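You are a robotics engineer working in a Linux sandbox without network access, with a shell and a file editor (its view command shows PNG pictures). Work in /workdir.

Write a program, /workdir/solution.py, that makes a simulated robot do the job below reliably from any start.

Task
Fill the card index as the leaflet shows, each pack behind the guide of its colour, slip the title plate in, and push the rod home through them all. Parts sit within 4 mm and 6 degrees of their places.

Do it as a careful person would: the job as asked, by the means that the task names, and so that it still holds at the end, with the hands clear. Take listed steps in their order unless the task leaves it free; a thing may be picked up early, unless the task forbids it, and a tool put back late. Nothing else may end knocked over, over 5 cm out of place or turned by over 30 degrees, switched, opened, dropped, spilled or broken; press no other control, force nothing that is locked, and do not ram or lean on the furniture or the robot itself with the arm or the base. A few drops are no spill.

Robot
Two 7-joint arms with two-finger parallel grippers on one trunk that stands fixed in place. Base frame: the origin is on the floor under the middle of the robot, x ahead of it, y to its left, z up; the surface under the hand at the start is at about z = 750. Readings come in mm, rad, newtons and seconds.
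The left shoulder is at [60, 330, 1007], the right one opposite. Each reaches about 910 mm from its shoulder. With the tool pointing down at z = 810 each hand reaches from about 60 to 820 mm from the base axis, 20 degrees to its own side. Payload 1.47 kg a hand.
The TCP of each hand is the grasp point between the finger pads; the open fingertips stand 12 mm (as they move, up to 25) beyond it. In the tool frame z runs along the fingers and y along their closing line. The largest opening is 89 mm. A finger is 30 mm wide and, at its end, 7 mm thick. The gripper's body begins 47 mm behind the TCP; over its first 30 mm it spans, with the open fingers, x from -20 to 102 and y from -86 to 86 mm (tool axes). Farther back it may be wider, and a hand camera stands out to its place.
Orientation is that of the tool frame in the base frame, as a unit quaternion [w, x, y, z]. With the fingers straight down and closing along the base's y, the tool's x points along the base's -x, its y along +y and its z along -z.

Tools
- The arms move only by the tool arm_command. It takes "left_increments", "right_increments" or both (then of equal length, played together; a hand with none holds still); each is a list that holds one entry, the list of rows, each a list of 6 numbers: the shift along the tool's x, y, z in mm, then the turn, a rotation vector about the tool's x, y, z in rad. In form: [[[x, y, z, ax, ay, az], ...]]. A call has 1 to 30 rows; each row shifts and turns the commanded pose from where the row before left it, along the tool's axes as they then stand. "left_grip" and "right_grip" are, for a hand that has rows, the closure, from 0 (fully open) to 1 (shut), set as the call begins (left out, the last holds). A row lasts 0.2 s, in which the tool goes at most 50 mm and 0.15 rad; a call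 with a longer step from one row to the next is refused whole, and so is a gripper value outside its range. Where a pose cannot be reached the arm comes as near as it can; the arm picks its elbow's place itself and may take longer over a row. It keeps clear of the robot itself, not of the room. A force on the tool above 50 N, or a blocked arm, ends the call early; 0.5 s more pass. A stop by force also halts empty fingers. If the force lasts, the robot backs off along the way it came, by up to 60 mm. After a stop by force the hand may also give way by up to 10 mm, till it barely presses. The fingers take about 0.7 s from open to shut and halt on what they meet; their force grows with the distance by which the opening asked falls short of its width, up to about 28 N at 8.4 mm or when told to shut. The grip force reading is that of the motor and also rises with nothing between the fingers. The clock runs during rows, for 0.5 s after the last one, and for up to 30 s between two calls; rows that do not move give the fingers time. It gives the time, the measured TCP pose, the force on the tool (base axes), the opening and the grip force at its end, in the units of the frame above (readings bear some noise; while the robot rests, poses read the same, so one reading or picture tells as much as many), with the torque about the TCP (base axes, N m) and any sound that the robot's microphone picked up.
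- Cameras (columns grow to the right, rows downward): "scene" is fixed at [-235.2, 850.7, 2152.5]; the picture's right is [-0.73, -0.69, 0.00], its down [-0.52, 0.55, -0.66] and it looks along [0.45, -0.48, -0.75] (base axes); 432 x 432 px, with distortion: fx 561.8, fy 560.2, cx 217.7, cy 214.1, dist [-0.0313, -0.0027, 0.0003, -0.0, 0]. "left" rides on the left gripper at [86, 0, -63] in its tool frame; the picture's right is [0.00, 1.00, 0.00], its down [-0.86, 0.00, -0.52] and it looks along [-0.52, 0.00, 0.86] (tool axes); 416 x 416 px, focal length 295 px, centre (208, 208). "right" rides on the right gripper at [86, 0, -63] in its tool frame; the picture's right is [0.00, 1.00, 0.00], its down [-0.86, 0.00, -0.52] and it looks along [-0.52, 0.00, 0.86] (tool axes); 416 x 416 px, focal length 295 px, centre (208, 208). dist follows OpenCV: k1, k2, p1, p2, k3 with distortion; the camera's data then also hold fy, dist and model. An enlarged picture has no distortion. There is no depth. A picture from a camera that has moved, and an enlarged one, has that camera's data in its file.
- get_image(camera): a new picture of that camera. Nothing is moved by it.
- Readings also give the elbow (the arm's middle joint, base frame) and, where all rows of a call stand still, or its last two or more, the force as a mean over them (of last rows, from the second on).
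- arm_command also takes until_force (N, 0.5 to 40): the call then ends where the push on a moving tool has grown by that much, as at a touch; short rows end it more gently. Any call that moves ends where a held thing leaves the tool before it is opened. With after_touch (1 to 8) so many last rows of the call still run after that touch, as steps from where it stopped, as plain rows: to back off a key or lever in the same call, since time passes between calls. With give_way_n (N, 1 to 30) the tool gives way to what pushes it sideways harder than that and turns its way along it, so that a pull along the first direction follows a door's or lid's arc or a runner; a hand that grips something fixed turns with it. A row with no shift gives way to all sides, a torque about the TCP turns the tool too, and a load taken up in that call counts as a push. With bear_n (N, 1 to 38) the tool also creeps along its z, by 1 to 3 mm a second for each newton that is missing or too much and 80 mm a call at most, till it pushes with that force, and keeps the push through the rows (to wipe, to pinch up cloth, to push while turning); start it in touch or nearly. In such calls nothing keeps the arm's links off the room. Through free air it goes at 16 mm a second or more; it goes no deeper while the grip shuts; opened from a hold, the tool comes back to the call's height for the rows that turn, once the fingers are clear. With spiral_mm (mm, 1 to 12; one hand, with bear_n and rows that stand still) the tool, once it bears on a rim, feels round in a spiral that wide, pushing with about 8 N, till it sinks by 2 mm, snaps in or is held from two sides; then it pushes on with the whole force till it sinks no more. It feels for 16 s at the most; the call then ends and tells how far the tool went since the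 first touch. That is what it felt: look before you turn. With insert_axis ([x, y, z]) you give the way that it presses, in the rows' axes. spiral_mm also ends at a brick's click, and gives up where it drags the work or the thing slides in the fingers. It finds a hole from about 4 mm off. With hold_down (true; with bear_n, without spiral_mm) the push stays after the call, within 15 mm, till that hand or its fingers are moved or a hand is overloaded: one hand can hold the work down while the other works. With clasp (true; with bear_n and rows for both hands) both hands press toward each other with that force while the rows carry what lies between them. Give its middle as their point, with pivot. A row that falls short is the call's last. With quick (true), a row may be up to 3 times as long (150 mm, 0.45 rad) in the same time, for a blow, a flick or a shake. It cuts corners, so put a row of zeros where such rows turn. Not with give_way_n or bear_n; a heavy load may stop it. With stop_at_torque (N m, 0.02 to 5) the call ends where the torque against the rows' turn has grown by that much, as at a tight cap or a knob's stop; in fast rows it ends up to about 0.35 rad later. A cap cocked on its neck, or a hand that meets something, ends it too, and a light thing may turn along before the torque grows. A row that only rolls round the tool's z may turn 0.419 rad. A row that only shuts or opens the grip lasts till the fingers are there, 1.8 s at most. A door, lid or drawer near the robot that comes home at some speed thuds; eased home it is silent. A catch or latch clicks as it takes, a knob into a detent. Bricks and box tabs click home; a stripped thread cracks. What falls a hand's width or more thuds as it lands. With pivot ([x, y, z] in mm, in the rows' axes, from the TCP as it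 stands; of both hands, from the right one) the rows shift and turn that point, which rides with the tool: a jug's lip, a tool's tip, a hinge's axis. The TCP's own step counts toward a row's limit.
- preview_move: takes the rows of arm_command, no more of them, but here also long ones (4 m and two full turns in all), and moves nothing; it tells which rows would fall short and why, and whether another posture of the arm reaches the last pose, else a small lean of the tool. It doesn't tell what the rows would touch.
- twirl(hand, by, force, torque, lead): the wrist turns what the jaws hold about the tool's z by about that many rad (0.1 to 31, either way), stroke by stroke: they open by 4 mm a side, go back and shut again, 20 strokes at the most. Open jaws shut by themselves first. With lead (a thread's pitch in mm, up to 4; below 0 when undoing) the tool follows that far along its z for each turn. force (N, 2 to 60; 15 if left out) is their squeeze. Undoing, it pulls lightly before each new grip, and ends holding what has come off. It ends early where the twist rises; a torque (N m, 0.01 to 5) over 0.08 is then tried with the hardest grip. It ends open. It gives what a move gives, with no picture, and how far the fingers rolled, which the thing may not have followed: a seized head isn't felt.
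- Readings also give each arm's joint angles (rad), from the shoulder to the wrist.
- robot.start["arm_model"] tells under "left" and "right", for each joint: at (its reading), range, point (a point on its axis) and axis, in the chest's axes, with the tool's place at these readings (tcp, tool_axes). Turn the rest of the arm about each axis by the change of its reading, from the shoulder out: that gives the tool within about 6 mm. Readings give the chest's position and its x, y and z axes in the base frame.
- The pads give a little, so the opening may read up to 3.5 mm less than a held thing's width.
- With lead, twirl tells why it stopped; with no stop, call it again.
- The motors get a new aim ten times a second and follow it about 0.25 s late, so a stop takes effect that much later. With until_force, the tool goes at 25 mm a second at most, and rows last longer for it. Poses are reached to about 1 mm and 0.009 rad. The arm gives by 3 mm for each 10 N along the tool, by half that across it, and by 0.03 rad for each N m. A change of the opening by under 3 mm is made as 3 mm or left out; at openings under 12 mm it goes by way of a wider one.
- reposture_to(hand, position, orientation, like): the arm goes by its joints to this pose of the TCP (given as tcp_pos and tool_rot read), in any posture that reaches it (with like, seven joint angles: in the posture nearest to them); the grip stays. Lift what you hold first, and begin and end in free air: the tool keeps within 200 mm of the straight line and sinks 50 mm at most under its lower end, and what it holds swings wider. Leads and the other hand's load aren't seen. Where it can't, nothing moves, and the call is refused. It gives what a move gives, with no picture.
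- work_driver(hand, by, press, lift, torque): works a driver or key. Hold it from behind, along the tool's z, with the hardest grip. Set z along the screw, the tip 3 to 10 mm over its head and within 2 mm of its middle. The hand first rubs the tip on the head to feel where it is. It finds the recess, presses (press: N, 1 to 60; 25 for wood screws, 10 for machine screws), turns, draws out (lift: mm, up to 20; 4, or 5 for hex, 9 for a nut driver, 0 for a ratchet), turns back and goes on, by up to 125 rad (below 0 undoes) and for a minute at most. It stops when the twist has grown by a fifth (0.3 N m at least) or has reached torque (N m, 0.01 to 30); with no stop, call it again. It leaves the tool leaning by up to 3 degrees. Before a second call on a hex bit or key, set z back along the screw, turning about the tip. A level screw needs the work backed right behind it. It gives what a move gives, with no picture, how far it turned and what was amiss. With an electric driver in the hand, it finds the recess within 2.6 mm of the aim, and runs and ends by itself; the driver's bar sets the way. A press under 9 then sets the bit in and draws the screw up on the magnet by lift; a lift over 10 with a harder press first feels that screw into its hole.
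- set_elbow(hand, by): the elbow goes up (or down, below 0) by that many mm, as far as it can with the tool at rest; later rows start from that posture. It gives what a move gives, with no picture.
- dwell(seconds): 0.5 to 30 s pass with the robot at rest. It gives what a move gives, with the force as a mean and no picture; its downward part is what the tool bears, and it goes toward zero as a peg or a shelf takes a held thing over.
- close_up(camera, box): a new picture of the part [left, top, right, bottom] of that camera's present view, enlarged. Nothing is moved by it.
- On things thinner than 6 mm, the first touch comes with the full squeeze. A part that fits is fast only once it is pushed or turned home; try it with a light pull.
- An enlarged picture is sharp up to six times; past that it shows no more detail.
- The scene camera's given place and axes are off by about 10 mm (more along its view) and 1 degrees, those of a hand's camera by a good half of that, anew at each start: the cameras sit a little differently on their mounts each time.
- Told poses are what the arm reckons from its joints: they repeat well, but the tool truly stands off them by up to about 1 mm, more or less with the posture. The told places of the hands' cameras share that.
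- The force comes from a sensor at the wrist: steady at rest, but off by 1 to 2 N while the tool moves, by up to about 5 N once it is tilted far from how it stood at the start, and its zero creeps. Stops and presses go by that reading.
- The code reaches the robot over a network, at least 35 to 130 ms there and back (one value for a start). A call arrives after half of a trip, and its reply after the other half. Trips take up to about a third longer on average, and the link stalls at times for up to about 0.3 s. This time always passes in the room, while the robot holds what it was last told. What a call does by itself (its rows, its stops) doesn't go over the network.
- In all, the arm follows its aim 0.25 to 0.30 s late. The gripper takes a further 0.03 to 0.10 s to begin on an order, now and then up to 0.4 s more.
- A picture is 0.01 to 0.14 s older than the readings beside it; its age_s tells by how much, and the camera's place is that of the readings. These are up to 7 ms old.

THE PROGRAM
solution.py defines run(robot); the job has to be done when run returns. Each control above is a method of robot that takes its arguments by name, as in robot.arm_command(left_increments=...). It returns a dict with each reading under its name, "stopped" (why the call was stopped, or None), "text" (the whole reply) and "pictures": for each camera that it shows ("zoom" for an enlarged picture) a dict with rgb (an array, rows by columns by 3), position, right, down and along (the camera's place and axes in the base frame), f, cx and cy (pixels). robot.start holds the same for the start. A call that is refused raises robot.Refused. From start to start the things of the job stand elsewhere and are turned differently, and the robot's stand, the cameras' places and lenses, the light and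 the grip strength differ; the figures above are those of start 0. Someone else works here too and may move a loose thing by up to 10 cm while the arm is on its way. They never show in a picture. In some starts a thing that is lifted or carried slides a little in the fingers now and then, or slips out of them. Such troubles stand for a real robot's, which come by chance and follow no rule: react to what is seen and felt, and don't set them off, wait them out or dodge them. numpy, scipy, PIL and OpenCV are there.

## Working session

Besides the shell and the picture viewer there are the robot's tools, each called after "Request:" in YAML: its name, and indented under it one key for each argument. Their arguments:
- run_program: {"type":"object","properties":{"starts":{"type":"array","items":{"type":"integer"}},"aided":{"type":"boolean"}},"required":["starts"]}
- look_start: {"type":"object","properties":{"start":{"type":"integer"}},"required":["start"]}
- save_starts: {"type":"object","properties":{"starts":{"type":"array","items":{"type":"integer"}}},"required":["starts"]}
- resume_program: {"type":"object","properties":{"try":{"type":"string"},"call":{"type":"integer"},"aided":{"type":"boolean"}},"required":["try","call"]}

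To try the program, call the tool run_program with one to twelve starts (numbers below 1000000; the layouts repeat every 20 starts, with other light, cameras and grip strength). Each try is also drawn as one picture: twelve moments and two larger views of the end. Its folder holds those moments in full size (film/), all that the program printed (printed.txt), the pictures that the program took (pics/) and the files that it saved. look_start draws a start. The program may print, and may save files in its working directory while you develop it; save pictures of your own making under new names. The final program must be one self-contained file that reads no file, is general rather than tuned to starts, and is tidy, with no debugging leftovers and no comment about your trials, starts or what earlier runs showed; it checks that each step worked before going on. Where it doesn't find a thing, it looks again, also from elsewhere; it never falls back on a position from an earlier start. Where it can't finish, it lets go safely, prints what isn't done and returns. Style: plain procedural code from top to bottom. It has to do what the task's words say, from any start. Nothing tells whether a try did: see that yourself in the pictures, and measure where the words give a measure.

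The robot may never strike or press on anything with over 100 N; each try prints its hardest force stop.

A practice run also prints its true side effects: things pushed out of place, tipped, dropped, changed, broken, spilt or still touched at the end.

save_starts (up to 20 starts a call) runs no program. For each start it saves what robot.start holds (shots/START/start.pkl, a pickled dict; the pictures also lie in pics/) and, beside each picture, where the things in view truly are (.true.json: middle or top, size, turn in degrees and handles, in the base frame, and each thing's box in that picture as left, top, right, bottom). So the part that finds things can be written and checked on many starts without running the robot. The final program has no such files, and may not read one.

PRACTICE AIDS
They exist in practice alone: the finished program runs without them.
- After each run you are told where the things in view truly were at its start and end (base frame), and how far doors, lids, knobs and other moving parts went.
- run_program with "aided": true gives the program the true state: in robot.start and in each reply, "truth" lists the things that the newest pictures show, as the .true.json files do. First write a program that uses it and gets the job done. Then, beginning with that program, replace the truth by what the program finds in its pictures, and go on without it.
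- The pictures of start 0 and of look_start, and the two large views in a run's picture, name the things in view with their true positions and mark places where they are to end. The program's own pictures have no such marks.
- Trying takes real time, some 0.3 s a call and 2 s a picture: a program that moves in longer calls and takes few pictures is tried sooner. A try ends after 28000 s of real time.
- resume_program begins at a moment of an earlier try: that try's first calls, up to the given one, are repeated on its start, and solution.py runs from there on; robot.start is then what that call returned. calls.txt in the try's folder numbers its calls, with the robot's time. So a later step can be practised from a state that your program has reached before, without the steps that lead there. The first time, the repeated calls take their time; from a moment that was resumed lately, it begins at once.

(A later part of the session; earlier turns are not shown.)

```bash
cd /workdir && cat src/g_case.py src/h_cards.py src/h_fallen.py src/i_rod.py src/j_run.py
```

```text
# ---------------------------------------------------------------- turning the case to face the robot

def outline(item):
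    """Points along the edge of a thing's footprint."""
    a, b, d, c = corners(item)[::2, :2]
    return np.vstack([np.linspace(p, q, 24) for p, q in ((a, b), (b, c), (c, d), (d, a))])


def clearance(places, points, half_width, y0, y1):
    """For each (x, y, yaw) of the case: the gap between the points and a rectangle in its frame."""
    offsets = (points @ (1, 1j) - (places[:, :2] @ (1, 1j))[:, None]) * np.exp(-1j * np.radians(places[:, 2:]))
    dx, dy = abs(offsets.real) - half_width, abs(offsets.imag - (y0 + y1) / 2) - (y1 - y0) / 2
    return (np.hypot(np.maximum(dx, 0), np.maximum(dy, 0)) + np.minimum(np.maximum(dx, dy), 0)).min(1)


def work_place():
    """A pose for the case between the stands, in reach of both hands, with room in front for the rod."""
    stands = np.vstack([outline(rack), outline(sorter)])
    everything = np.vstack([stands, outline(stop), outline(rod), outline(cradle)])
    wanted = max(table.edge + 90, 380)
    places = np.array(list(product(np.arange(max(table.edge + 10, 380), wanted + 31, 10),
                                   np.arange(-160, 161, 8), np.arange(-110, -69, 5))), float)
    room = np.minimum(clearance(places, everything, 62, -6, 214), clearance(places, stands, 25, -260, 0))
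    merit = np.minimum(room, 45) - abs(places - (wanted, 0, -90)) @ (0.2, 0.05, 0.3)
    for arm, rearmost in ((LEFT, 170j), (RIGHT, 37 + 162j)):
        hand = places[:, :2] @ (1, 1j) + np.exp(1j * np.radians(places[:, 2])) * rearmost
        merit -= 2 * np.maximum(abs(hand - arm.points[0, :2] @ (1, 1j)) - 670, 0)
    if room[merit.argmax()] < 8:
        raise Trouble('there is no room to turn the case')
    x, y, yaw = places[merit.argmax()]
    return pose((x, y, TABLE), turn(Z, yaw))


def case_route(start, goal, angle):
    """Poses of the case: up over the other things, across, round its middle, and down."""
    middle = np.array([0, 104, 0])
    a, b = apply(start, middle), apply(goal, middle)
    turning = [(b + CARRY * Z, part) for part in np.linspace(0, angle, int(abs(angle) / 30) + 2)]
    stages = [(a, 0), (a + CARRY * Z, 0), *turning, (b + 50 * Z, angle)]
    return [pose(place, turn(Z, yaw_of(start) + part)) @ pose(-middle) for place, part in stages]


def case_grip(goal):
    """The arm, its hold on a side wall, and the way round, that turn the case most easily."""
    start, options = upright(case.local), []
    short = wrap(yaw_of(goal) - yaw_of(start))
    angles = short, short - 360 * np.sign(short)
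    for arm, wall, heading, lean, angle in product((LEFT, RIGHT), (54.5, -54.5), (90, 270), (0, -15), angles):
        grip = pose((wall, 103.6, 54), pointing(heading, lean))
        x, y, _ = (start @ grip)[:3, 3]
        options.append((np.hypot(x - 60, y - 330 * arm.side) + x + 2 * abs(angle) + 5 * abs(lean), arm, grip, angle))
    for _, arm, grip, angle in sorted(options, key=lambda option: option[0]):
        postures = [posture(arm, T @ grip) for T in case_route(start, goal, angle)]
        if all(joints is not None for joints in postures) and abs(np.diff(postures, axis=0)).max() < 1.5:
            return arm, grip, angle
    raise Trouble('the case is out of reach')


def turn_case():
    """Sets the empty case down with its front toward the robot."""
    if case.base is not None:
        let_go(case.base)
        locate(case)
    goal = work_place()
    arm, grip, angle = case_grip(goal)
    rest(arm.other)
    swing(arm, shifted(case.local @ grip, 200 * Z))
    set_jaws(arm, 36)
    for height in (130, 55):
        move(arm, shifted(upright(case.local) @ grip, height * Z))
        track(look(arm))
    start = upright(case.local)
    grasp(arm, case, start @ grip, grip, 32, 13.6)
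    move(arm, *[T @ grip for T in case_route(start, goal, angle)[1:]], pace=20)
    glide(arm, goal @ grip, pace=4, until_force=9)
    set_jaws(arm, 36)
    put(case, goal)
    rise(arm)
    track(look(arm))
    rest(arm)


# ---------------------------------------------------------------- filing the cards

def watch_pose(arm, part):
    """Where the free hand's camera, between the arms, sees the part face on and leaves the other hand room."""
    target = apply(case.local, (0, 40, 70))
    distance = 345 + max(60 - part.seat[1, 3], 0) + 15 * part.tries
    return aimed(arm, target, pointing(np.degrees(np.arctan2(target[1], 280)), 23), distance)


def stand_by(arm):
    goal = pose((case.local[0, 3] - 150, 100 * arm.side, 1080), pointing(10 * arm.side, 15))
    distance, angle = apart(arm.tool, goal)
    if distance > 5:
        (move if distance < 250 and angle < 45 else swing)(arm, goal)
    if arm.opening < 80:
        set_jaws(arm, 89)


def fetch(part):
    """Takes a standing part by its faces."""
    T, pinch = where(part), apply(part.grips[0], FINGERTIP * Z)
    arm = LEFT if T[1, 3] > case.local[1, 3] else RIGHT
    grip = next((grip for grip in part.grips if in_reach(arm, shifted(T @ grip, (10, 0, 50)))), None)
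    if grip is None:
        raise Trouble(f'the {part.name} is out of reach')
    swing(arm, drawn_in(arm, shifted(T @ grip, 140 * Z)))
    stand_by(arm.other)
    set_jaws(arm, part.thickness + 14)
    for height in (80, 24):
        move(arm, drawn_in(arm, shifted(upright(T, pinch) @ grip, height * Z), T[:3, 0]))
        view = look(arm)
        T, share = fit([view], part.shape, T, spread(3.5, 2, 0.5, 0.5, 0.3, 1), scenery(part))
        if share < 0.42 or painted([view], part.shape, T, part.paint, scenery(part)) < 0.05:
            locate(part.base or part)
            raise Trouble(f'the {part.name} was not where it had stood')
    grasp(arm, part, upright(T, pinch) @ grip, grip, 14, part.thickness)


def inspect(part, slack):
    """Measures the case and the held part with both cameras."""
    arm = part.base
    own = look(arm)
    track(own)
    other = look_on(arm.other, np.vstack([corners(case), corners(part)]))
    T, share = fit([own, other], part.shape, where(part), slack, scenery(part))
    if share < 0.42:
        raise Trouble(f'the {part.name} is not seen in the fingers')
    put(part, T, arm)


def over_seat(part, height, x=0.0, y=0.0, roll=0.0):
    """The tool pose that holds the part over its place, with its foot at this height in the case."""
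    T = pose((x, part.seat[1, 3] + y, height), turn(Y, roll))
    return upright(case.local) @ T @ inverse(part.local)


def slide_in(part, side, y):
    """Puts one bottom corner between the walls, leans it on its wall and lets the other one follow."""
    arm, rim = part.base, 76.0 if part is plate else 51.6
    roll = side * np.degrees(3 / bounds(part.shape)[1, 0])
    shy = -2.5 if part is plate or part is stop else 0.0
    high = max(rim + 14, 94 if part is plate else 0)
    if glide(arm, over_seat(part, high, -side, shy, roll), pace=5, until_force=5):
        return False
    inspect(part, spread(1.5, 0.7, 1.5, 0.3, 1, 0.3))
    settle(arm, over_seat(part, high - 3, -1.3 * side, y + shy, roll), part.local[:3, 3])
    tips = apply(inverse(case.local) @ over_seat(part, 0), [(-15, 0, FINGERTIP), (15, 0, FINGERTIP)])[:, 2].min()
    release = max(part.lowest - tips, part.seat[2, 3] + 0.7)
    path = [over_seat(part, rim + 5, -1.3 * side, y + shy, roll), over_seat(part, rim - 0.5, -1.3 * side, y, roll),
            over_seat(part, rim - 0.5, side, y, roll), over_seat(part, rim - 6, side, y, roll / 2),
            over_seat(part, max(rim - 14, release))]
    return not (glide(arm, *path, pace=2, until_force=5) or glide(arm, over_seat(part, release), pace=4, until_force=7))


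def insert(part):
    """Carries the held part to its slot, lowers it in as far as the fingers can go and lets it settle."""
    arm = part.base
    for side, y in ((1, 0), (-1, 0), (1, 0.9), (-1, -0.9)):
        stand_by(arm.other)
        move(arm, shifted(arm.aim, 25 * Z), pace=8)
        lifted = shifted(arm.aim, max(TABLE + CARRY - corners(part)[:, 2].min(), 0) * Z)
        move(arm, drawn_in(arm, lifted, where(part)[:3, 0]), over_seat(part, CARRY), pace=28)
        move(arm.other, watch_pose(arm.other, part))
        inspect(part, spread(4, 1, 4, 0.5, 3, 0.5))
        move(arm, over_seat(part, 108), pace=10)
        if slide_in(part, side, y + 0.7 * (part is plate)):
            set_jaws(arm, part.thickness + 9)
            part.base, part.local = case, part.seat
            return
        if arm.opening < 1:
            raise Trouble(f'the {part.name} slipped from the fingers')
    raise Trouble(f'the {part.name} does not go into its slot')


def standing_proud(part, watcher):
    """How far the part stands above its seat."""
    view = look_on(watcher, np.vstack([corners(case), corners(part)]))
    T, share = fit([view], part.shape, case.local @ part.seat, spread(1, 0.3, 7, 0.3, 2, 0.2), scenery(part))
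    if share < 0.4:
        raise Trouble(f'the {part.name} is not seen in its slot')
    return apply(inverse(case.local @ part.seat) @ T, bounds(part.shape) * (1, 0, 0))[:, 2].max()


def press_down(arm, part):
    top = upright(case.local) @ part.seat @ pose((0, -3 if part is plate else 0, 11)) @ part.grips[0]
    set_jaws(arm, 0)
    move(arm, shifted(top, 50 * Z))
    glide(arm, top, pace=4, until_force=8)


def file_card(part):
    part.tries += 1
    if in_hand(part) and part.base.opening < 1:
        seek(part)
    if part.base is not case:
        if not in_hand(part):
            fetch(part)
        insert(part)
    arm = part.arm
    for _ in range(3):
        move(arm, shifted(arm.aim, 30 * Z), pace=15)
        rise(arm)
        if standing_proud(part, arm.other) < 3:
            stand_by(arm.other)
            move(arm, pose((450, 280 * arm.side, 1100), arm.aim[:3, :3]))
            return
        press_down(arm, part)
    raise Trouble(f'the {part.name} does not sink to its seat')


# ---------------------------------------------------------------- finding a part that has fallen

def known_scene(view, others):
    """Pixel by pixel: the depth of the known things, the likeness to their paint, and whether they have an edge."""
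    rows, columns = np.indices(view.rgb.shape[:2], np.float32)
    rays = np.array([(columns - view.centre[0]) / view.f, (rows - view.centre[1]) / view.f, np.ones_like(rows)])
    depth = (TABLE - view.eye[2, 3]) / np.minimum(np.tensordot(view.eye[2, :3], rays, 1), -0.01)
    expected, faces = likeness(view.colours, 'table'), np.zeros_like(rows)
    solids = [(item.shape, where(item), item.paint or 'wood') for item in others]
    for shape, T, paint in solids + [(*hand, 'black') for hand in view.hands]:
        eye, before = inverse(T) @ view.eye, depth.copy()
        steps = 1 / np.tensordot(eye[:3, :3] + 1e-9, rays, 1).astype(np.float32)
        for ends in (shape.blocks - eye[:3, 3]).astype(np.float32):
            a, b = ends[:, :, None, None] * steps
            enter, leave = np.minimum(a, b), np.maximum(a, b).min(0)
            front = enter.max(0)
            hit = (front < leave) & (front > 0) & (front < depth)
            depth[hit], faces[hit] = front[hit], faces.max() + 1 + enter[:, hit].argmax(0)
        expected[depth < before] = likeness(view.colours[depth < before], paint)
    return depth, expected, cv2.morphologyEx(faces, cv2.MORPH_GRADIENT, np.ones((5, 5))) > 0


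def clues(view, item):
    """What in a view speaks for this thing: its paint and edges where the known things do not explain them."""
    depth, expected, known_edges = known_scene(view, [other for other in found_things() if other is not item])
    paint = likeness(view.colours, item.paint)
    edges = ((cv2.Sobel(view.tones, -1, 1, 0) + 1j * cv2.Sobel(view.tones, -1, 0, 1)) ** 2).sum(2)
    edges = edges / (abs(edges) + 0.35 ** 2) * np.where(known_edges, 0.2, 1)
    layers = np.dstack([(paint - expected - 0.03) / (paint + expected + 0.1), edges.real, edges.imag])
    return view, np.pad(depth[1:-1, 1:-1], 1), layers.astype(np.float32)


def appraise(evidence, shape, axes, middles, blur):
    """How well each of many poses, given by its axes and its middle, explains the clues."""
    random, size = np.random.default_rng(0), np.ptp(bounds(shape), axis=0)
    edges = shape.edges[shape.edges[:, 4] == 0] if size[1] < size[0] else shape.edges
    edges = edges[np.linspace(0, len(edges) - 1, 48).astype(int)]
    points = np.float32(np.vstack([edges[:, :3], core(shape, 80, 0)]) - bounds(shape).mean(0))
    scores = 0
    for view, depth, layers in evidence:
        layers = cv2.GaussianBlur(layers, (0, 0), blur).reshape(-1, 3)
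        R, t = np.float32(view.eye[:3, :3].T @ axes), np.float32((middles - view.eye[:3, 3]) @ view.eye[:3, :3])
        x, y, z = np.moveaxis(R @ points.T + t[..., None], 1, 0)
        column, row = (np.clip(view.f * u / z + c + 0.5, 0, len(depth) - 1).astype(int)
                       for u, c in zip((x, y), view.centre))
        seen = layers[row * len(depth) + column] * (z < depth[row, column] + 3)[..., None]
        dx, dy, dz = np.moveaxis(R @ np.float32(edges[:, 3:6].T), 1, 0)
        along = dx - dz * x[:, :48] / z[:, :48] + 1j * (dy - dz * y[:, :48] / z[:, :48])
        lines = -(along ** 2 / (abs(along) + 0.01) * (seen[:, :48, 1] - 1j * seen[:, :48, 2])).real.mean(1)
        facing = abs(np.einsum('nij,ni->nj', R, t / np.linalg.norm(t, axis=1, keepdims=True))) @ (size.min() / size)
        scores = scores + facing * seen[:, 48:, 0].mean(1) + 0.5 * np.sqrt(blur) * lines
    return scores / len(evidence)


def candidates(evidence, item, last, count=6000):
    """Likely poses of a thing that fell from the pose `last`: one search each for lying, standing and leaning."""
    random, middle = np.random.default_rng(0), bounds(item.shape).mean(0)
    poses = []
    for tilt, tilts, heights in ((90, 0, (3, 3)), (0, 12, (35, 85)), (45, 90, (10, 90))):
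        angles = np.c_[random.uniform(0, 360, count), random.normal(tilt, tilts, count),
                       180 * random.integers(0, 2, count) * (tilt > 0) + random.normal(0, tilts, count)]
        axes = Rotation.from_euler('ZXY', angles, degrees=True).as_matrix()
        middles = np.c_[random.normal(apply(last, middle)[:2], 60, (count, 2)), TABLE + random.uniform(*heights, count)]
        for blur in np.geomspace(6, 1.2, 14):
            best = np.argsort(-appraise(evidence, item.shape, axes, middles, blur))[:60]
            steps = random.normal(size=(900, 6)) * random.random((900, 1)) * blur
            steps[:60] = 0
            best = np.tile(best, 15)
            axes = Rotation.from_rotvec(0.06 * steps[:, 3:]).as_matrix() @ axes[best]
            middles = middles[best] + 2.5 * steps[:, :3]
        poses.append(pose(middles[0], axes[0]) @ pose(-middle))
    return poses


# ---------------------------------------------------------------- the rod

HOLE = 20.0
ROD_TIP = 117.5
ROD_HOME = 212.5
ROD_GRIP = pose((0, -44, 0))


def rod_at(depth, height=0.0):
    """The rod's pose in line with the holes, its tip this far into the case."""
    return upright(case.local) @ pose((0, depth - ROD_TIP, HOLE + height))


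def fetch_rod(arm):
    T = where(rod)
    for tilt in (0, 10, 20, 30):
        grip = ROD_GRIP @ pose(axes=turn(Y, -tilt) @ pointing(90)) @ pose((7 - FINGERTIP) * Z)
        if in_reach(arm, shifted(T @ grip, 25 * X)):
            break
    rest(arm.other)
    swing(arm, shifted(T @ grip, 190 * Z))
    set_jaws(arm, 17)
    for height in (170, 55):
        move(arm, shifted(upright(T) @ grip, height * Z))
        T, share = fit([look(arm)], ROD, T, spread(3, 3, 0.5, 0.2, 0.01, 1))
        if share < 0.42:
            locate(cradle)
            raise Trouble('the rod was not where it had lain')
    grasp(arm, rod, upright(T) @ grip, grip, 18, 4.9)


def side_view(arm, lean):
    target = apply(case.local, (0, -15, HOLE))
    glide(arm, aimed(arm, target, pointing(yaw_of(case.local), lean), 340))
    return look_on(arm, apply(case.local, [(0, -200, HOLE), (60, 130, 0), (-60, 130, 90)]))


def bring_rod(arm):
    """Turns the held rod, knob toward the robot, and brings its tip before the front hole."""
    move(arm, shifted(arm.aim, 20 * Z), pace=8)
    move(arm, shifted(arm.aim, (TABLE + CARRY + 15 - where(rod)[2, 3]) * Z), pace=25)
    first = yaw_of(where(rod))
    last = first + (yaw_of(case.local) - first + 20) % 360 - 20
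    turning = [pose((440, -230, TABLE + CARRY + 15), turn(Z, yaw)) @ inverse(ROD_GRIP)
               for yaw in np.linspace(first, last, 6) if last - first > 45]
    move(arm, *[T @ inverse(rod.local) for T in (*turning, rod_at(-25, 115), rod_at(-25, 40))], pace=28)
    if glide(arm, rod_at(-16) @ inverse(rod.local), pace=5, until_force=5):
        raise Trouble('the rod met something before the case')


def enter_rod(arm):
    """Lines the rod up by views from the side and from above, and feeds it in as far as the fingers can go."""
    away = pose((450, case.local[1, 3] + 300, 1080), pointing(-90))
    swing(arm.other, away)
    for attempt in range(5):
        views = [side_view(arm.other, lean) for lean in (-10, 24)]
        move(arm.other, away)
        T, share = fit(views, ROD, where(rod), spread(1.5, 3, 3, 2, 0.01, 0.5), scenery(rod))
        if share < 0.45:
            raise Trouble('the rod is not seen in the fingers')
        put(rod, T, arm)
        move(arm, rod_at(-14) @ inverse(rod.local), rod_at(-8) @ inverse(rod.local), pace=5)
        if attempt > 0:
            if not glide(arm, rod_at(128) @ inverse(rod.local), pace=3, until_force=3):
                break
            move(arm, rod_at(-12) @ inverse(rod.local), pace=4)
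    else:
        raise Trouble('the rod does not go through the holes')
    set_jaws(arm, 20)
    put(rod, rod_at(128), case)
    move(arm, shifted(arm.aim, 40 * Z), pace=20)


def pusher(depth, height=0.0):
    """The tool pose whose shut fingers touch the knob of a rod that is in by this depth."""
    return rod_at(depth, height) @ pose((0, -ROD_TIP - 15, FINGERTIP - 11), pointing(90))


def push_rod(arm):
    """Pushes on the knob till the collar is seen to bear on the case."""
    set_jaws(arm, 0)
    for beyond in (1.5, 2.5, 4):
        behind = rod.local[1, 3] + ROD_TIP - 12
        move(arm, pusher(behind, 40))
        if glide(arm, pusher(behind), pace=5, until_force=5):
            raise Trouble('the fingers met something behind the rod')
        glide(arm, pusher(ROD_HOME + beyond), pace=3, until_force=1 + beyond)
        reached = apply(inverse(case.local) @ arm.tool, -15 * X)[1] + 2 * ROD_TIP
        move(arm, pusher(reached - 15), pusher(reached - 90, 40), pace=20)
        put(rod, rod_at(min(reached, ROD_HOME)), case)
        away = arm.other.aim
        view = side_view(arm.other, 30)
        move(arm.other, away)
        T, share = fit([view], ROD, where(rod), spread(1, 3, 1, 0.2, 0.01, 0.2), scenery(rod))
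        if share > 0.45:
            put(rod, T, case)
            if rod.local[1, 3] + ROD_TIP > ROD_HOME - 1.2:
                return
    raise Trouble('the rod does not go home')


def thread_rod():
    arm = RIGHT
    if in_hand(rod) and arm.opening < 1:
        seek(rod)
    if rod.base is not case:
        if not in_hand(rod):
            fetch_rod(arm)
        bring_rod(arm)
        enter_rod(arm)
    push_rod(arm)


# ---------------------------------------------------------------- the job

def persist(robot, step, *parts):
    """Does a step, and begins it again after trouble; tells whether it was done."""
    for _ in range(5):
        try:
            step(*parts)
            return True
        except (Trouble, robot.Refused) as trouble:
            print(f'Trouble: {trouble}')
    return False


def clear_away():
    for arm in (RIGHT, LEFT):
        let_go(arm)
    for arm in (LEFT, RIGHT):
        rest(arm)


def run(robot):
    connect(robot)
    steps = [('finding the parts', survey), ('turning the case', turn_case),
             *[(part.name, file_card, part) for part in CARDS], ('rod', thread_rod)]
    while steps and persist(robot, *steps[0][1:]):
        steps.pop(0)
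    persist(robot, clear_away)
    print('Not done: ' + ', '.join(step[0] for step in steps) if steps else 'The card index is filled.')
```

```bash
cd /workdir && for f in dev/trace.py dev/proto.py dev/drop.py dev/hooks.py dev/draw.py dev/lib.py dev/t18.py dev/ed.py dev/show.py dev/mont.py; do echo "#### $f"; cat $f; done; ls runs | tail -30; df -h /workdir; nproc; free -g
```

```text
#### dev/trace.py
import glob
_fit=fit; COUNT=[0]; DRAW=True
def name_of(shape):
    n=[t.name for t in THINGS if t.shape is shape]
    return (n[0] if len(n)==1 else 'pack') if n else 'group'
_bm=best_match
def best_match(item,views,slack):
    r=_bm(item,views,slack); log('  match',item.name,round(r[1],2),pv(r[0])); return r
def fit(views,shape,guess,slack,others=()):
    T,q=_fit(views,shape,guess,slack,others)
    if name_of(shape)=='group': return T,q
    COUNT[0]+=1
    log(f'  fit {COUNT[0]:03d} {name_of(shape)}',''.join(v.arm.name[0] for v in views),round(q,2),'d',dv(guess,T),'at',pv(T))
    if DRAW and len(views)<3 and name_of(shape)!='group': Image.fromarray(np.hstack([draw(v,[(shape,T)],others,text=f'{COUNT[0]} {q:.2f}') for v in views])).save(f'f{COUNT[0]:03d}.jpg',quality=88)
    return T,q
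ELB={'left':400,'right':400}
_read=read; LAST=[None]
def read(reply):
    s=_read(reply); LAST[0]=reply
    if s: log('  STOP',reply['time_s'],s[:150])
    for h in ('left','right'):
        e=reply.get(h+'_elbow')
        if e is not None and abs(e[1])>ELB[h]+5 and reply['time_s']>12: ELB[h]=abs(e[1]); log('  ELBOW',h,e,reply['time_s'])
    if 'sound' in reply and reply['sound']: log('  SOUND',reply['time_s'],reply['sound'])
    return s
_glide=glide
def glide(arm,*goals,**o):
    s=_glide(arm,*goals,**o)
    if 'until_force' in o or s: log('  glide',LAST[0]['time_s'],arm.name,o,'miss',dv(goals[-1],arm.tool),'F',arm.force,'w',arm.opening,bool(s))
    if s=='out of reach': log('  SHORT',arm.name,pv(arm.tool),'goal',pv(goals[-1]),'other',pv(arm.other.tool),[l for l in LAST[0]['text'].split('\n') if not l.startswith(('left_','right_','chest','time'))][:3],'J',LEFT.joints,RIGHT.joints)
    return s
_jaws=set_jaws
def set_jaws(arm,opening):
    _jaws(arm,opening); log('  jaws',LAST[0]['time_s'],arm.name,opening,arm.opening,LAST[0][arm.name+'_gripper_force'],'F',arm.force)
_settle=settle
def settle(arm,goal,tip=(0,0,0)):
    t=LAST[0]['time_s']; _settle(arm,goal,tip); log('  settle',arm.name,round(LAST[0]['time_s']-t,1),(apply(arm.tool,tip)-apply(goal,tip)).round(2),round(apart(arm.tool,goal)[1],2),'F',arm.force,'w',arm.opening,'j3',arm.joints[2])
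_painted=painted
def painted(views,shape,T,paint,others=()):
    r=_painted(views,shape,T,paint,others)
    if len(views)==1: log('  paint',paint,round(r,2))
    return r
_look=look; VIEWS=open('views.pks','wb')
def look(arm,at=None):
    v=_look(arm,at); pickle.dump(slim(v),VIEWS); VIEWS.flush(); return v
def slim(v): return dict(rgb=v.rgb.astype('u1'),f=v.f,cx=v.centre[0]+.5,cy=v.centre[1]+.5,eye=v.eye,tool=v.tool,hand=v.arm.name,hands=[(s.blocks,T) for s,T in v.hands])
class Counted:
    def __init__(s,r,start=None,n=0): s.r=r; s.start=start or r.start; s.n=n; s.Refused=r.Refused
    def __getattr__(s,k):
        def call(**a):
            s.n+=1; return getattr(s.r,k)(**a)
        return call
def _named(): return {t.name:t for t in THINGS+[LEFT,RIGHT]}
class _P(pickle.Pickler):
    def persistent_id(s,o): return o.name if any(o is t for t in _named().values()) else ('MOUNT' if o is MOUNT else None)
class _U(pickle.Unpickler):
    def persistent_load(s,k): return MOUNT if k=='MOUNT' else _named()[k]
def checkpoint(tag):
    R=LEFT.robot
    if R.n<45 or not glob.glob('start.pkl'): pickle.dump(R.start,open('start.pkl','wb'))
    keep=lambda t:{k:v for k,v in vars(t).items() if k not in ('shape','robot','grips','seat','lowest','paint')}
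    _P(open(f'cp{R.n}.pkl','wb')).dump(dict(n=R.n,table=vars(table),all={k:keep(t) for k,t in _named().items()}))
    log('==',tag,'call',R.n,'t',LAST[0]['time_s'])
def restore(robot,path):
    d=_U(open(path,'rb')).load(); connect(Counted(robot,pickle.load(open(path.rsplit('/',1)[0]+'/start.pkl','rb')),d['n']))
    vars(table).update(d['table'])
    for k,v in d['all'].items(): vars(_named()[k]).update(v)
#### dev/proto.py
_persist=persist; _run=run
def persist(robot,step,*parts):
    if LAST[0]['time_s']>0: checkpoint(parts[0].name if parts else step.__name__)
    def logged(*p):
        try: step(*p)
        except Exception as e: log('TROUBLE',LAST[0]['time_s'],'call',LEFT.robot.n,e); raise
    return _persist(robot,logged,*parts)
def run(robot):
    _run(Counted(robot))
    import resource; log('MEM',resource.getrusage(0).ru_maxrss//1024)

RESUME=None
def resume(robot,path,steps):
    restore(robot,path); read(robot.start)
    for s in steps:
        if not persist(LEFT.robot,*s): break
#### dev/drop.py

# ---- injected drops
_play=play; DROPS={}
def play(arm,rows,**o):
    held=[t for t in riders(arm) if DROPS.get(t.name) is not None]
    if held and arm.opening>1 and not any(k.endswith('_grip') for k in o):
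        n=DROPS[held[0].name]; moving=sum(any(r) for r in rows)
        if n<moving:
            DROPS[held[0].name]=None
            if n and _play(arm,rows[:n],**o): return 'blocked'
            log('DROP',held[0].name,'at',pv(where(held[0])),'in case',pv(inverse(case.local)@where(held[0])) if held[0] is not case else '')
            _play(arm,(rows[n:n+2]+[STILL]*2)[:2],**{arm.name+'_grip':1-(arm.opening+8)/90})
            _play(arm,[STILL],**{arm.name+'_grip':1.0})
            return 'the held thing left the tool'
        DROPS[held[0].name]-=moving
    return _play(arm,rows,**o)
def start_seed(robot): return int(robot.start['pictures']['left']['rgb'].sum())%100000
#### dev/hooks.py


# ---- dev hooks
import pickle, time
from PIL import Image
np.set_printoptions(precision=2,suppress=True,linewidth=200)
def truth_pose(t):
    T=pose([*t['centre'][:2],t['foot_top_z'][0]],turn(Z,t['yaw']))
    if t['name']=='index case': T=T@pose([0,-104,0])
    if t['name']=='brass rod': T[2,3]=t['centre'][2]
    return T
LOG=open('log.txt','w')
def log(*a): print(*a,file=LOG,flush=True)
#### dev/draw.py
def draw(view,items,others=(),s=1.5,text=''):
    im=view.rgb/max(np.percentile(view.rgb,98),1); im=(255*np.clip(im,0,1)**0.8).astype('u1')
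    im=cv2.resize(im,None,fx=s,fy=s,interpolation=cv2.INTER_CUBIC)
    for k,(shape,T) in enumerate(items):
        px,n,_=trace(view,shape,T,[o for o in list(others)+list(items) if o[1] is not T])
        for p in (px+0.5)*s-0.5:
            cv2.circle(im,(int(p[0]*16),int(p[1]*16)),8,[(0,255,255),(255,0,255),(0,255,0),(255,255,0)][k%4],-1,cv2.LINE_AA,4)
    cv2.putText(im,text,(4,16),0,0.5,(255,255,0),1)
    return im
def pv(T): return np.r_[T[:3,3],Rotation.from_matrix(T[:3,:3]).as_euler('xyz',degrees=True)].round(2)
def dv(A,B):
    d=between(A,B); d[3:]=np.degrees(d[3:]); return d.round(2)
#### dev/lib.py
import glob, pickle, json, time, sys
from PIL import Image
for _f in sorted(glob.glob('/workdir/src/*.py')):
    exec(compile(open(_f).read(),_f,'exec'))
exec(open('/workdir/dev/draw.py').read())
def told_eye(p):
    return pose(p['position'],Rotation.from_matrix(np.column_stack([p['right'],p['down'],p['along']])).as_matrix())
def truth_pose(t):
    T=pose([*t['centre'][:2],t['foot_top_z'][0]],turn(Z,t['yaw']))
    if t['name']=='index case': T=T@pose([0,-104,0])
    if t['name']=='brass rod': T[2,3]=t['centre'][2]
    return T
def sheet(ims,cols,out='/workdir/v/a.png'):
    ims=list(ims)
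    while len(ims)%cols: ims.append(ims[0]*0)
    Image.fromarray(np.vstack([np.hstack(ims[i:i+cols]) for i in range(0,len(ims),cols)])).save(out)
np.set_printoptions(precision=2,suppress=True,linewidth=170)
def fat(d):
    v=view_of(d,d['eye']); v.tool=d['tool']; v.arm={'left':LEFT,'right':RIGHT}[d['hand']]
    v.hands=[(SimpleNamespace(blocks=b),T) for b,T in d['hands']]; return v
def refine(shape,samples,minw=15,prior=3.0,mirror=True):
    """samples: (views, T, others, slack). Offsets of each model line, with all poses free."""
    E=shape.edges; ax=abs(E[:,3:6]).argmax(1); P=E[:,:3].copy(); sg=np.ones((len(E),3))
    if mirror: sg[:,0]=np.where(P[:,0]<0,-1,1); sg[ax==0,0]=0; P[:,0]=abs(P[:,0])
    P[np.arange(len(E)),ax]=0
    keys,gid=np.unique(np.c_[ax,P.round(1)],axis=0,return_inverse=True); G=len(keys)
    rows=[]
    for views,T,others,slack in samples:
        T,q=fit(views,shape,T,slack,others)
        if q<0.45: continue
        A=[]
        for v in views:
            rays=E[:,:3]-apply(inverse(T),v.eye[:3,3]); sl=np.linalg.norm(np.cross(E[:,3:6],rays/np.linalg.norm(rays,axis=1,keepdims=True)),axis=1)
            keep=unhidden(v,apply(T,E[:,:3]),[(shape,T),*others])&(sl>0.2)
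            px,n,g=trace(v,shape,T,others)
            if len(px)!=keep.sum() or not len(px): continue
            pk,off=edge_peaks(v,px,n,np.arange(-5,5.1,.5)); A.append((g,pk,off,gid[keep],sg[keep]))
        if A: rows.append(([np.concatenate(c) for c in zip(*A)],slack))
    D=np.zeros((G,3)); steps=np.zeros((len(rows),6))
    for width in (2,1.5,1.2,1,.8,.7,.7):
        N=6*len(rows); H=np.zeros((3*G+N,)*2); b=np.zeros(3*G+N); W=np.zeros(G); C=np.zeros(G)
        for k,((g,pk,off,id_,s),slack) in enumerate(rows):
            pred=g@steps[k]+(g[:,:3]*s*D[id_]).sum(1)
            m=pk*np.exp(-.5*((off-pred[:,None])/width)**2); j=np.arange(len(g)),m.argmax(1); w=m[j]
            J=np.zeros((len(g),3*G+6)); 
            for c in range(3): J[np.arange(len(g)),3*id_+c]=g[:,c]*s[:,c]
            J[:,3*G:]=g; idx=np.r_[np.arange(3*G),3*G+6*k+np.arange(6)]
            H[np.ix_(idx,idx)]+=(J.T*w)@J; b[idx]+=(J.T*w)@off[j]; np.add.at(W,id_,w); np.add.at(C,id_,1)
            H[idx[-6:],idx[-6:]]+=1/slack**2
        H[np.arange(3*G),np.arange(3*G)]+=prior
        x=np.linalg.solve(H,b); D=x[:3*G].reshape(G,3); steps=x[3*G:].reshape(-1,6)
    print(len(rows),'fits')
    for k,d,w,c in zip(keys,D,W,C):
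        if c>minw: print('xyz'[int(k[0])],k[1:],'->',(k[1:]+d).round(2),'seen',round(w/c,2),int(c))
def load_overview(r,calibrated=True):
    D=pickle.load(open(r+'/overview.pkl','rb')); V=[fat(d) for d in D['views']]
    for v in V: v.eye=v.tool@(D['mounts'][v.arm.name] if calibrated else MOUNT)
    TR=D['truth']
    def named(n):
        out=[]
        for T in sorted([truth_pose(t) for t in TR if t['name']==n],key=lambda T:T[1,3]):
            if not out or apart(out[-1],T)[0]>3: out.append(T)
        return out
    P=named('index pack'); G=named('tab guide'); t={}
    t['case']=named('index case')[0]; t['back stop']=named('back stop')[0]; t['rod']=named('brass rod')[0]
    t['rack']=P[0]@pose((0,90,-8)); t['sorter']=named('title plate')[0]@pose((0,-96,-8))
    for c,y in zip('yellow pink orange grey green blue'.split(),RACK_SLOTS): t[c+' pack']=t['rack']@y
    for c,y in zip('blue grey green orange yellow pink'.split(),SORTER_SLOTS): t[c+' guide']=t['sorter']@y; t['cradle']=t['rod']@pose((0,7,-20))
    t['title plate']=t['sorter']@pose((0,96,8))
    return V,t,D
GOOD=[r for r in sorted(glob.glob('/workdir/runs/01[7-9]_*')) if r[-2:] not in('47','49') and glob.glob(r+'/overview.pkl')]
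def load_views(run):
    f=open(f'/workdir/runs/{run}/views.pks','rb'); out=[]
    while True:
        try: out.append(pickle.load(f))
        except EOFError: return out
#### dev/t18.py
exec(open('/workdir/dev/lib.py').read())
FALLS=sorted(glob.glob('/workdir/runs/028_*/fall*.pkl'))
def load_fall(f):
    d=pickle.load(open(f,'rb')); by={t.name:t for t in THINGS}
    for k,(b,l) in d['things'].items(): by[k].base,by[k].local=by.get(b),l
    return by[d['name']],d['last'],[fat(v) for v in d['views']]
def tile(v,solids,others,text,c=None,half=100):
    im=draw(v,solids,others,text=''); s=im.shape[0]/416
    c=np.clip(project(v,apply(solids[0][1],bounds(solids[0][0]).mean(0)))[0],half,416-half)
    im=np.ascontiguousarray(im[int((c[1]-half)*s):,int((c[0]-half)*s):][:int(2*half*s),:int(2*half*s)])
    cv2.putText(im,text,(2,14),0,0.5,(255,0,0),2); return im
if __name__=='__main__':
    ims=[]
    for k,f in enumerate(FALLS):
        part,last,V=load_fall(f); t=time.time()
        ev=[clues(v,part) for v in V]; t1=time.time()
        C=candidates(ev,part,last); m=bounds(part.shape).mean(0)
        sc=appraise(ev,part.shape,np.array([T[:3,:3] for T in C]),np.array([apply(T,m) for T in C]),1.2)
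        T=C[sc.argmax()]; t2=time.time()
        T,q=fit(V,part.shape,T,spread(3,3,3,3,3,3),scenery(part))
        print(k,part.name,sc,round(q,2),apply(T,m).round(),f'{t1-t:.1f} {t2-t1:.1f}')
        ims.append(tile(V[1],[(part.shape,T)],scenery(part),f'{k} {part.name} {q:.2f}'))
    sheet(ims,6)
#### dev/ed.py
import re
def sub(f,a,b,n=1):
    p='/workdir/'+f; s=open(p).read(); assert s.count(a)>=1,(f,a); assert n!=1 or s.count(a)==1,('multi',f,a); open(p,'w').write(s.replace(a,b))
def redef(f,name,new):
    """replace the top-level def `name` by new text"""
    p='/workdir/'+f; s=open(p).read()
    m=re.search(r'^def '+name+r'\(.*?(?=^\S|\Z)',s,re.S|re.M); assert m,(f,name)
    m=re.search(r'^def '+name+r'\([^\n]*\n(?:(?:[ \t]+[^\n]*)?\n)*',s,re.M)
    old=m.group(0); tail=old[len(old.rstrip('\n')):]
    open(p,'w').write(s[:m.start()]+(new.strip('\n')+tail if new.strip() else '')+s[m.end():])
#### dev/show.py
import sys,glob
from PIL import Image
run=sys.argv[1]; ims=[Image.open(f'/workdir/runs/{run}/f{int(n):03d}.jpg') if n.isdigit() else Image.open(sorted(glob.glob(f'/workdir/runs/{run}/film/*'))[int(n[1:]) if len(n)>1 else -1]).resize((624,624)) for n in sys.argv[2:]]
x=y=0; M=Image.new('RGB',(1872,624*4))
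for im in ims:
    if x+im.size[0]>1872: x=0;y+=624
    M.paste(im,(x,y)); x+=im.size[0]
M.crop((0,0,1872 if y else x,y+624)).save('/workdir/v/a.png')
#### dev/mont.py
import sys
from PIL import Image
def mont(files,out='v/a.png',size=600,cols=3):
    rows=(len(files)+cols-1)//cols
    M=Image.new('RGB',(size*min(cols,len(files)),size*rows))
    for i,f in enumerate(files):
        im=Image.open(f).convert('RGB'); s=size/max(im.size)
        M.paste(im.resize((int(im.size[0]*s),int(im.size[1]*s)),Image.LANCZOS),((i%cols)*size,(i//cols)*size))
    M.save(out)
if __name__=='__main__':
    mont(sys.argv[3:],size=int(sys.argv[1]),cols=int(sys.argv[2]))
023_start68
023_start69
023_start70
023_start71
024_start72
024_start73
024_start74
024_start75
024_start76
024_start77
024_start78
024_start79
024_start82
024_start85
027_start102
027_start106
027_start109
027_start92
027_start95
027_start96
027_start97
027_start98
028_start201
028_start202
028_start203
028_start204
028_start205
028_start206
028_start207
028_start208
Filesystem      Size  Used Avail Use% Mounted on
/dev/vda        252G  5.4G   76G   7% /
2
               total        used        free      shared  buff/cache   available
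Mem:               3           0           3           0           0           3
Swap:              0           0           0
```

View /workdir/v/a.png

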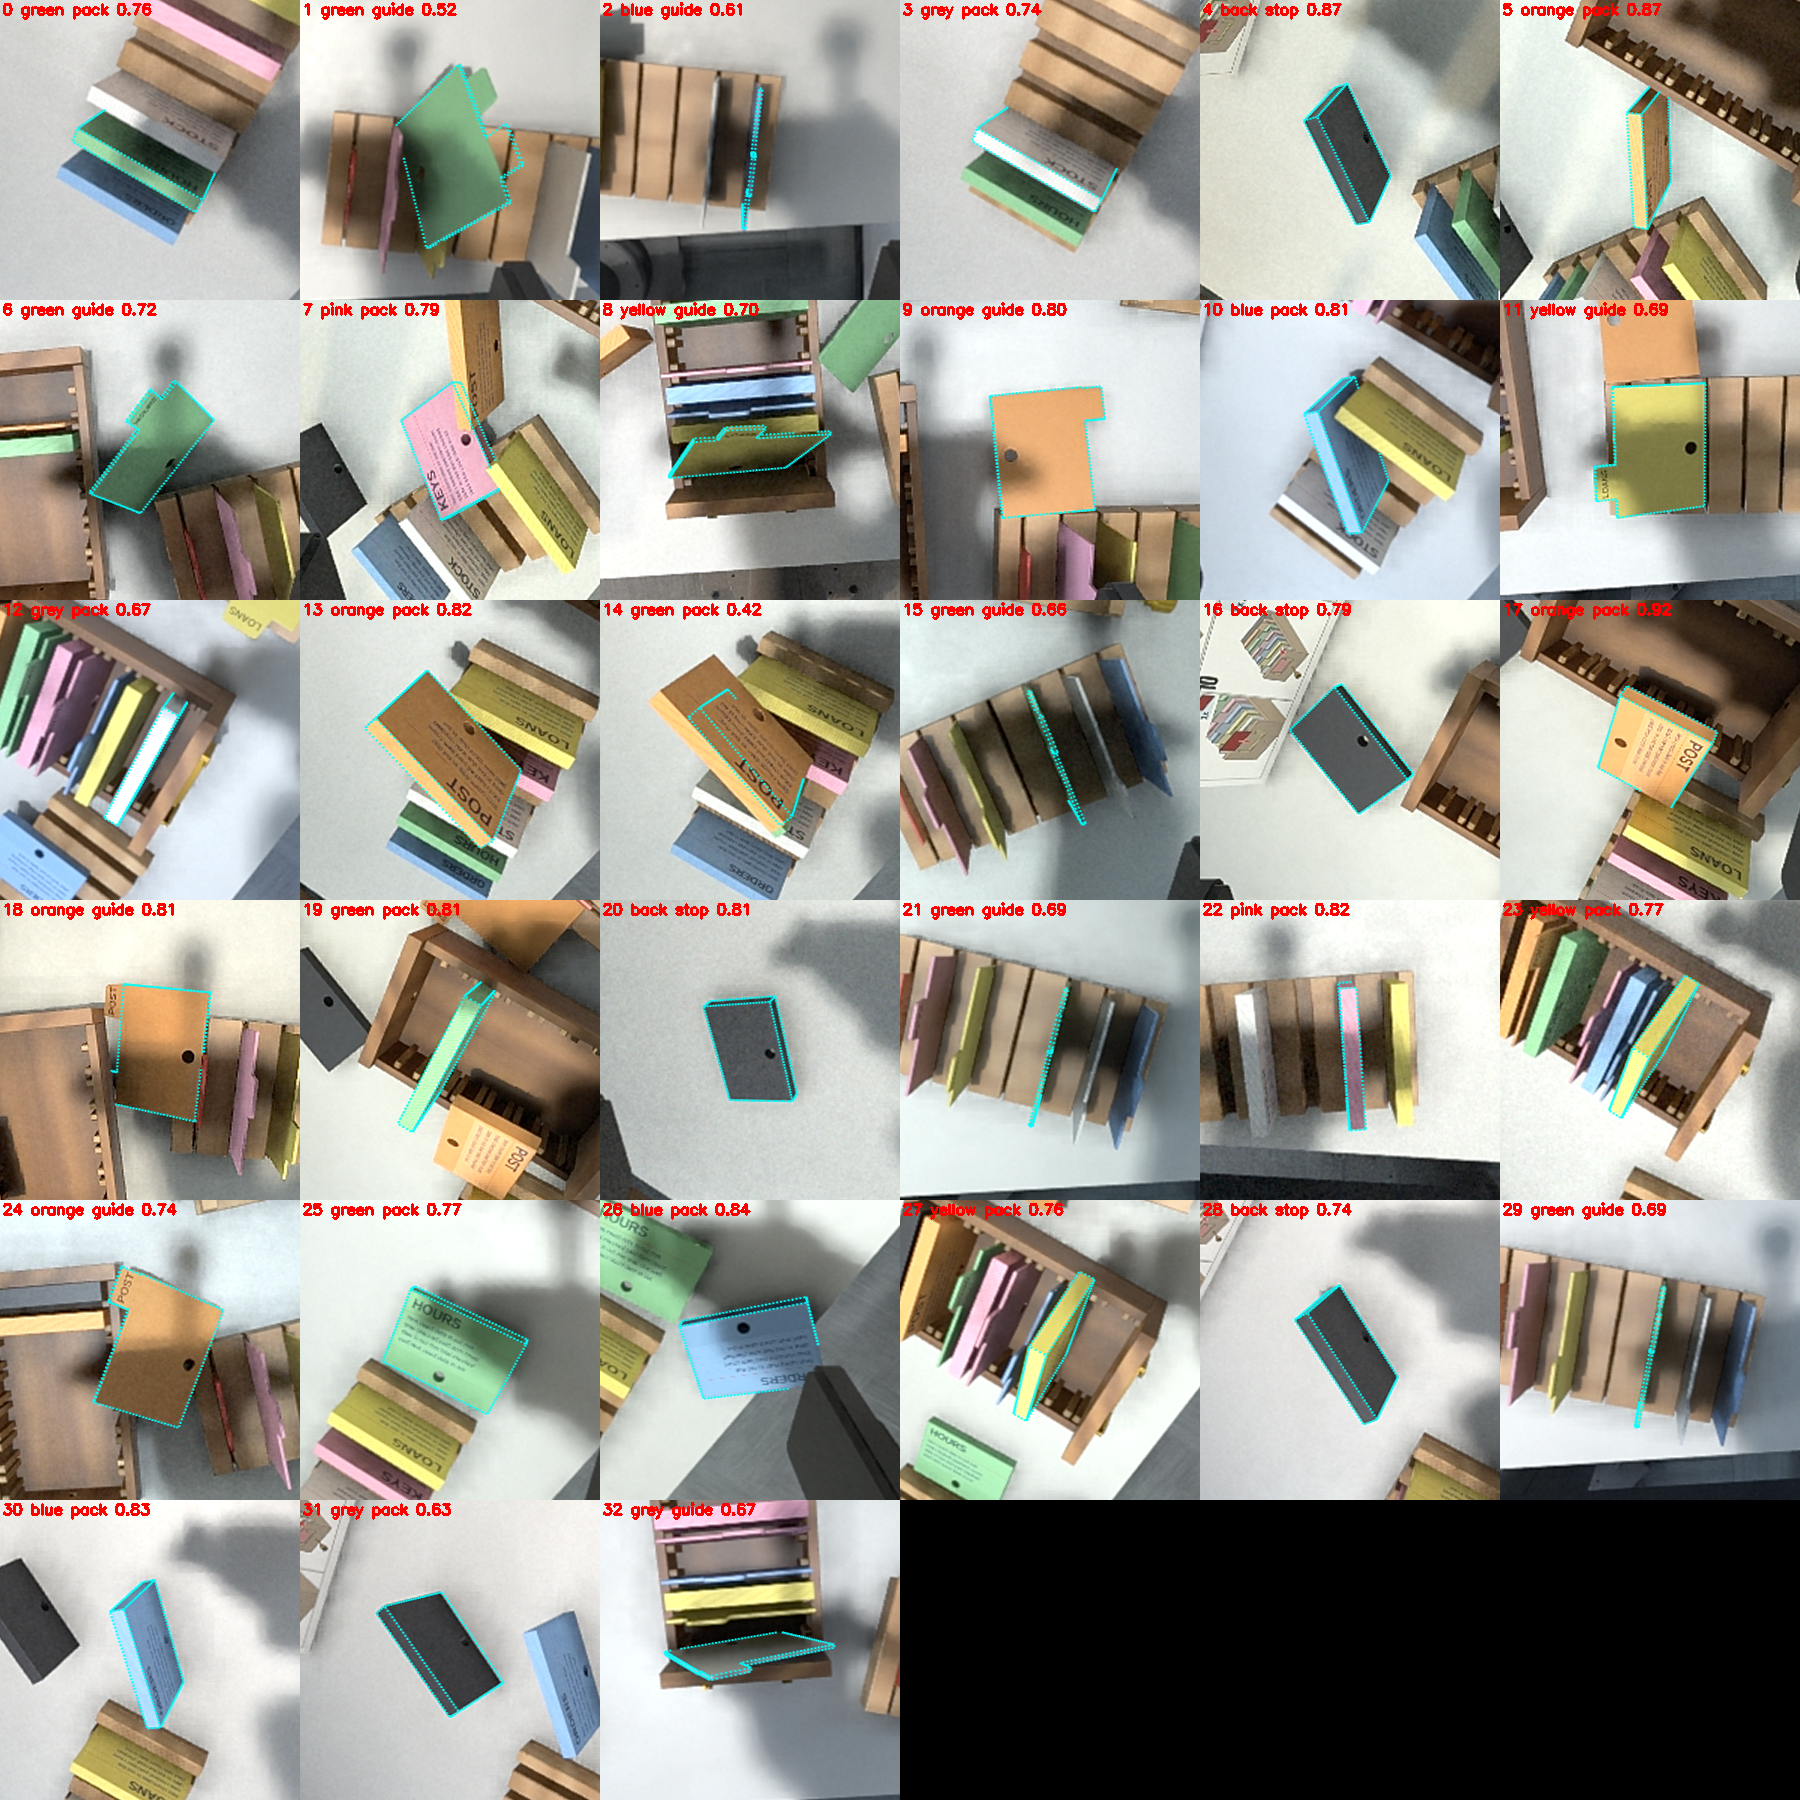

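```bash
cd /workdir && ls runs/027_start95 | grep -v '^f[0-9]' | grep -v '^cp' ; ls runs/028_start201 | grep -v '^f[0-9]'; cat runs/027_start95/printed.txt | head -30; tail -3 runs/027_start95/calls.txt; sed -n '/^def run(robot)/,$p' solution.py | tail -60
```

```text
calls.txt
film
film.png
log.txt
pics
printed.txt
solution.py
start.pkl
views.pks
calls.txt
cp45.pkl
fall03.pkl
fall04.pkl
fall08.pkl
fall11.pkl
film
film.png
log.txt
pics
printed.txt
solution.py
start.pkl
views.pks
The card index is filled.
643 981.9 s arm_command
644 984.6 s reposture_to
645 987.9 s reposture_to
    def persistent_load(s,k): return MOUNT if k=='MOUNT' else _named()[k]
def checkpoint(tag):
    R=LEFT.robot
    if R.n<45 or not glob.glob('start.pkl'): pickle.dump(R.start,open('start.pkl','wb'))
    keep=lambda t:{k:v for k,v in vars(t).items() if k not in ('shape','robot','grips','seat','lowest','paint')}
    _P(open(f'cp{R.n}.pkl','wb')).dump(dict(n=R.n,table=vars(table),all={k:keep(t) for k,t in _named().items()}))
    log('==',tag,'call',R.n,'t',LAST[0]['time_s'])
def restore(robot,path):
    d=_U(open(path,'rb')).load(); connect(Counted(robot,pickle.load(open(path.rsplit('/',1)[0]+'/start.pkl','rb')),d['n']))
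    vars(table).update(d['table'])
    for k,v in d['all'].items(): vars(_named()[k]).update(v)
_persist=persist; _run=run
def persist(robot,step,*parts):
    if LAST[0]['time_s']>0: checkpoint(parts[0].name if parts else step.__name__)
    def logged(*p):
        try: step(*p)
        except Exception as e: log('TROUBLE',LAST[0]['time_s'],'call',LEFT.robot.n,e); raise
    return _persist(robot,logged,*parts)
def run(robot):
    _run(Counted(robot))
    import resource; log('MEM',resource.getrusage(0).ru_maxrss//1024)

RESUME=None
def resume(robot,path,steps):
    restore(robot,path); read(robot.start)
    for s in steps:
        if not persist(LEFT.robot,*s): break

# ---- injected drops
_play=play; DROPS={}
def play(arm,rows,**o):
    held=[t for t in riders(arm) if DROPS.get(t.name) is not None]
    if held and arm.opening>1 and not any(k.endswith('_grip') for k in o):
        n=DROPS[held[0].name]; moving=sum(any(r) for r in rows)
        if n<moving:
            DROPS[held[0].name]=None
            if n and _play(arm,rows[:n],**o): return 'blocked'
            log('DROP',held[0].name,'at',pv(where(held[0])),'in case',pv(inverse(case.local)@where(held[0])) if held[0] is not case else '')
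            _play(arm,(rows[n:n+2]+[STILL]*2)[:2],**{arm.name+'_grip':1-(arm.opening+8)/90})
            _play(arm,[STILL],**{arm.name+'_grip':1.0})
            return 'the held thing left the tool'
        DROPS[held[0].name]-=moving
    return _play(arm,rows,**o)
def start_seed(robot): return int(robot.start['pictures']['left']['rgb'].sum())%100000
def run(robot):
    robot=Counted(robot); connect(robot); rnd=np.random.default_rng(start_seed(robot))
    persist(robot,survey); persist(robot,turn_case)
    last=rnd.integers(3,14); early=rnd.choice(last,3,replace=False)
    for k,part in enumerate(CARDS[:last+1]):
        if k==last: DROPS[part.name]=rnd.integers(19,28)
        elif k in early: DROPS[part.name]=rnd.integers(6,17)
        try: file_card(part)
        except Trouble as e:
            log('TROUBLE',e)
            if not in_hand(part): continue
            arm=part.base; P=where(part); put(part,None) if False else None
            part.base,part.local=None,None
            rise(arm); set_jaws(arm,89)
            V=circle(arm,(*P[:2,3],TABLE+40),360); rest(arm)
            pickle.dump(dict(name=part.name,last=P,views=[slim(v) for v in V],things={t.name:(t.base and t.base.name,t.local) for t in THINGS}),open(f'fall{k:02d}.pkl','wb'))
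```

```bash
cd /workdir && ls runs/027_start95/film runs/027_start95/pics | head -30; python3 - <<'E'
from PIL import Image
import glob
fs=sorted(glob.glob('runs/027_start95/film/*'))
print([Image.open(f).size for f in fs])
E
python3 dev/mont.py 800 2 $(ls runs/027_start95/film/* | sed -n '4p;7p;10p;13p')
```

```text
runs/027_start95/film:
00_0s.png
01_40s.png
02_63s.png
03_120s.png
04_174s.png
05_248s.png
06_315s.png
07_435s.png
08_599s.png
09_777s.png
10_863s.png
11_988s.png

runs/027_start95/pics:
000_left.json
000_left.png
000_right.json
000_right.png
000_scene.json
000_scene.png
006_right.json
006_right.png
010_right.json
010_right.png
015_left.json
015_left.png
018_left.json
018_left.png
025_right.json
[(640, 400), (640, 400), (640, 400), (640, 400), (640, 400), (640, 400), (640, 400), (640, 400), (640, 400), (640, 400), (640, 400), (640, 400)]
```

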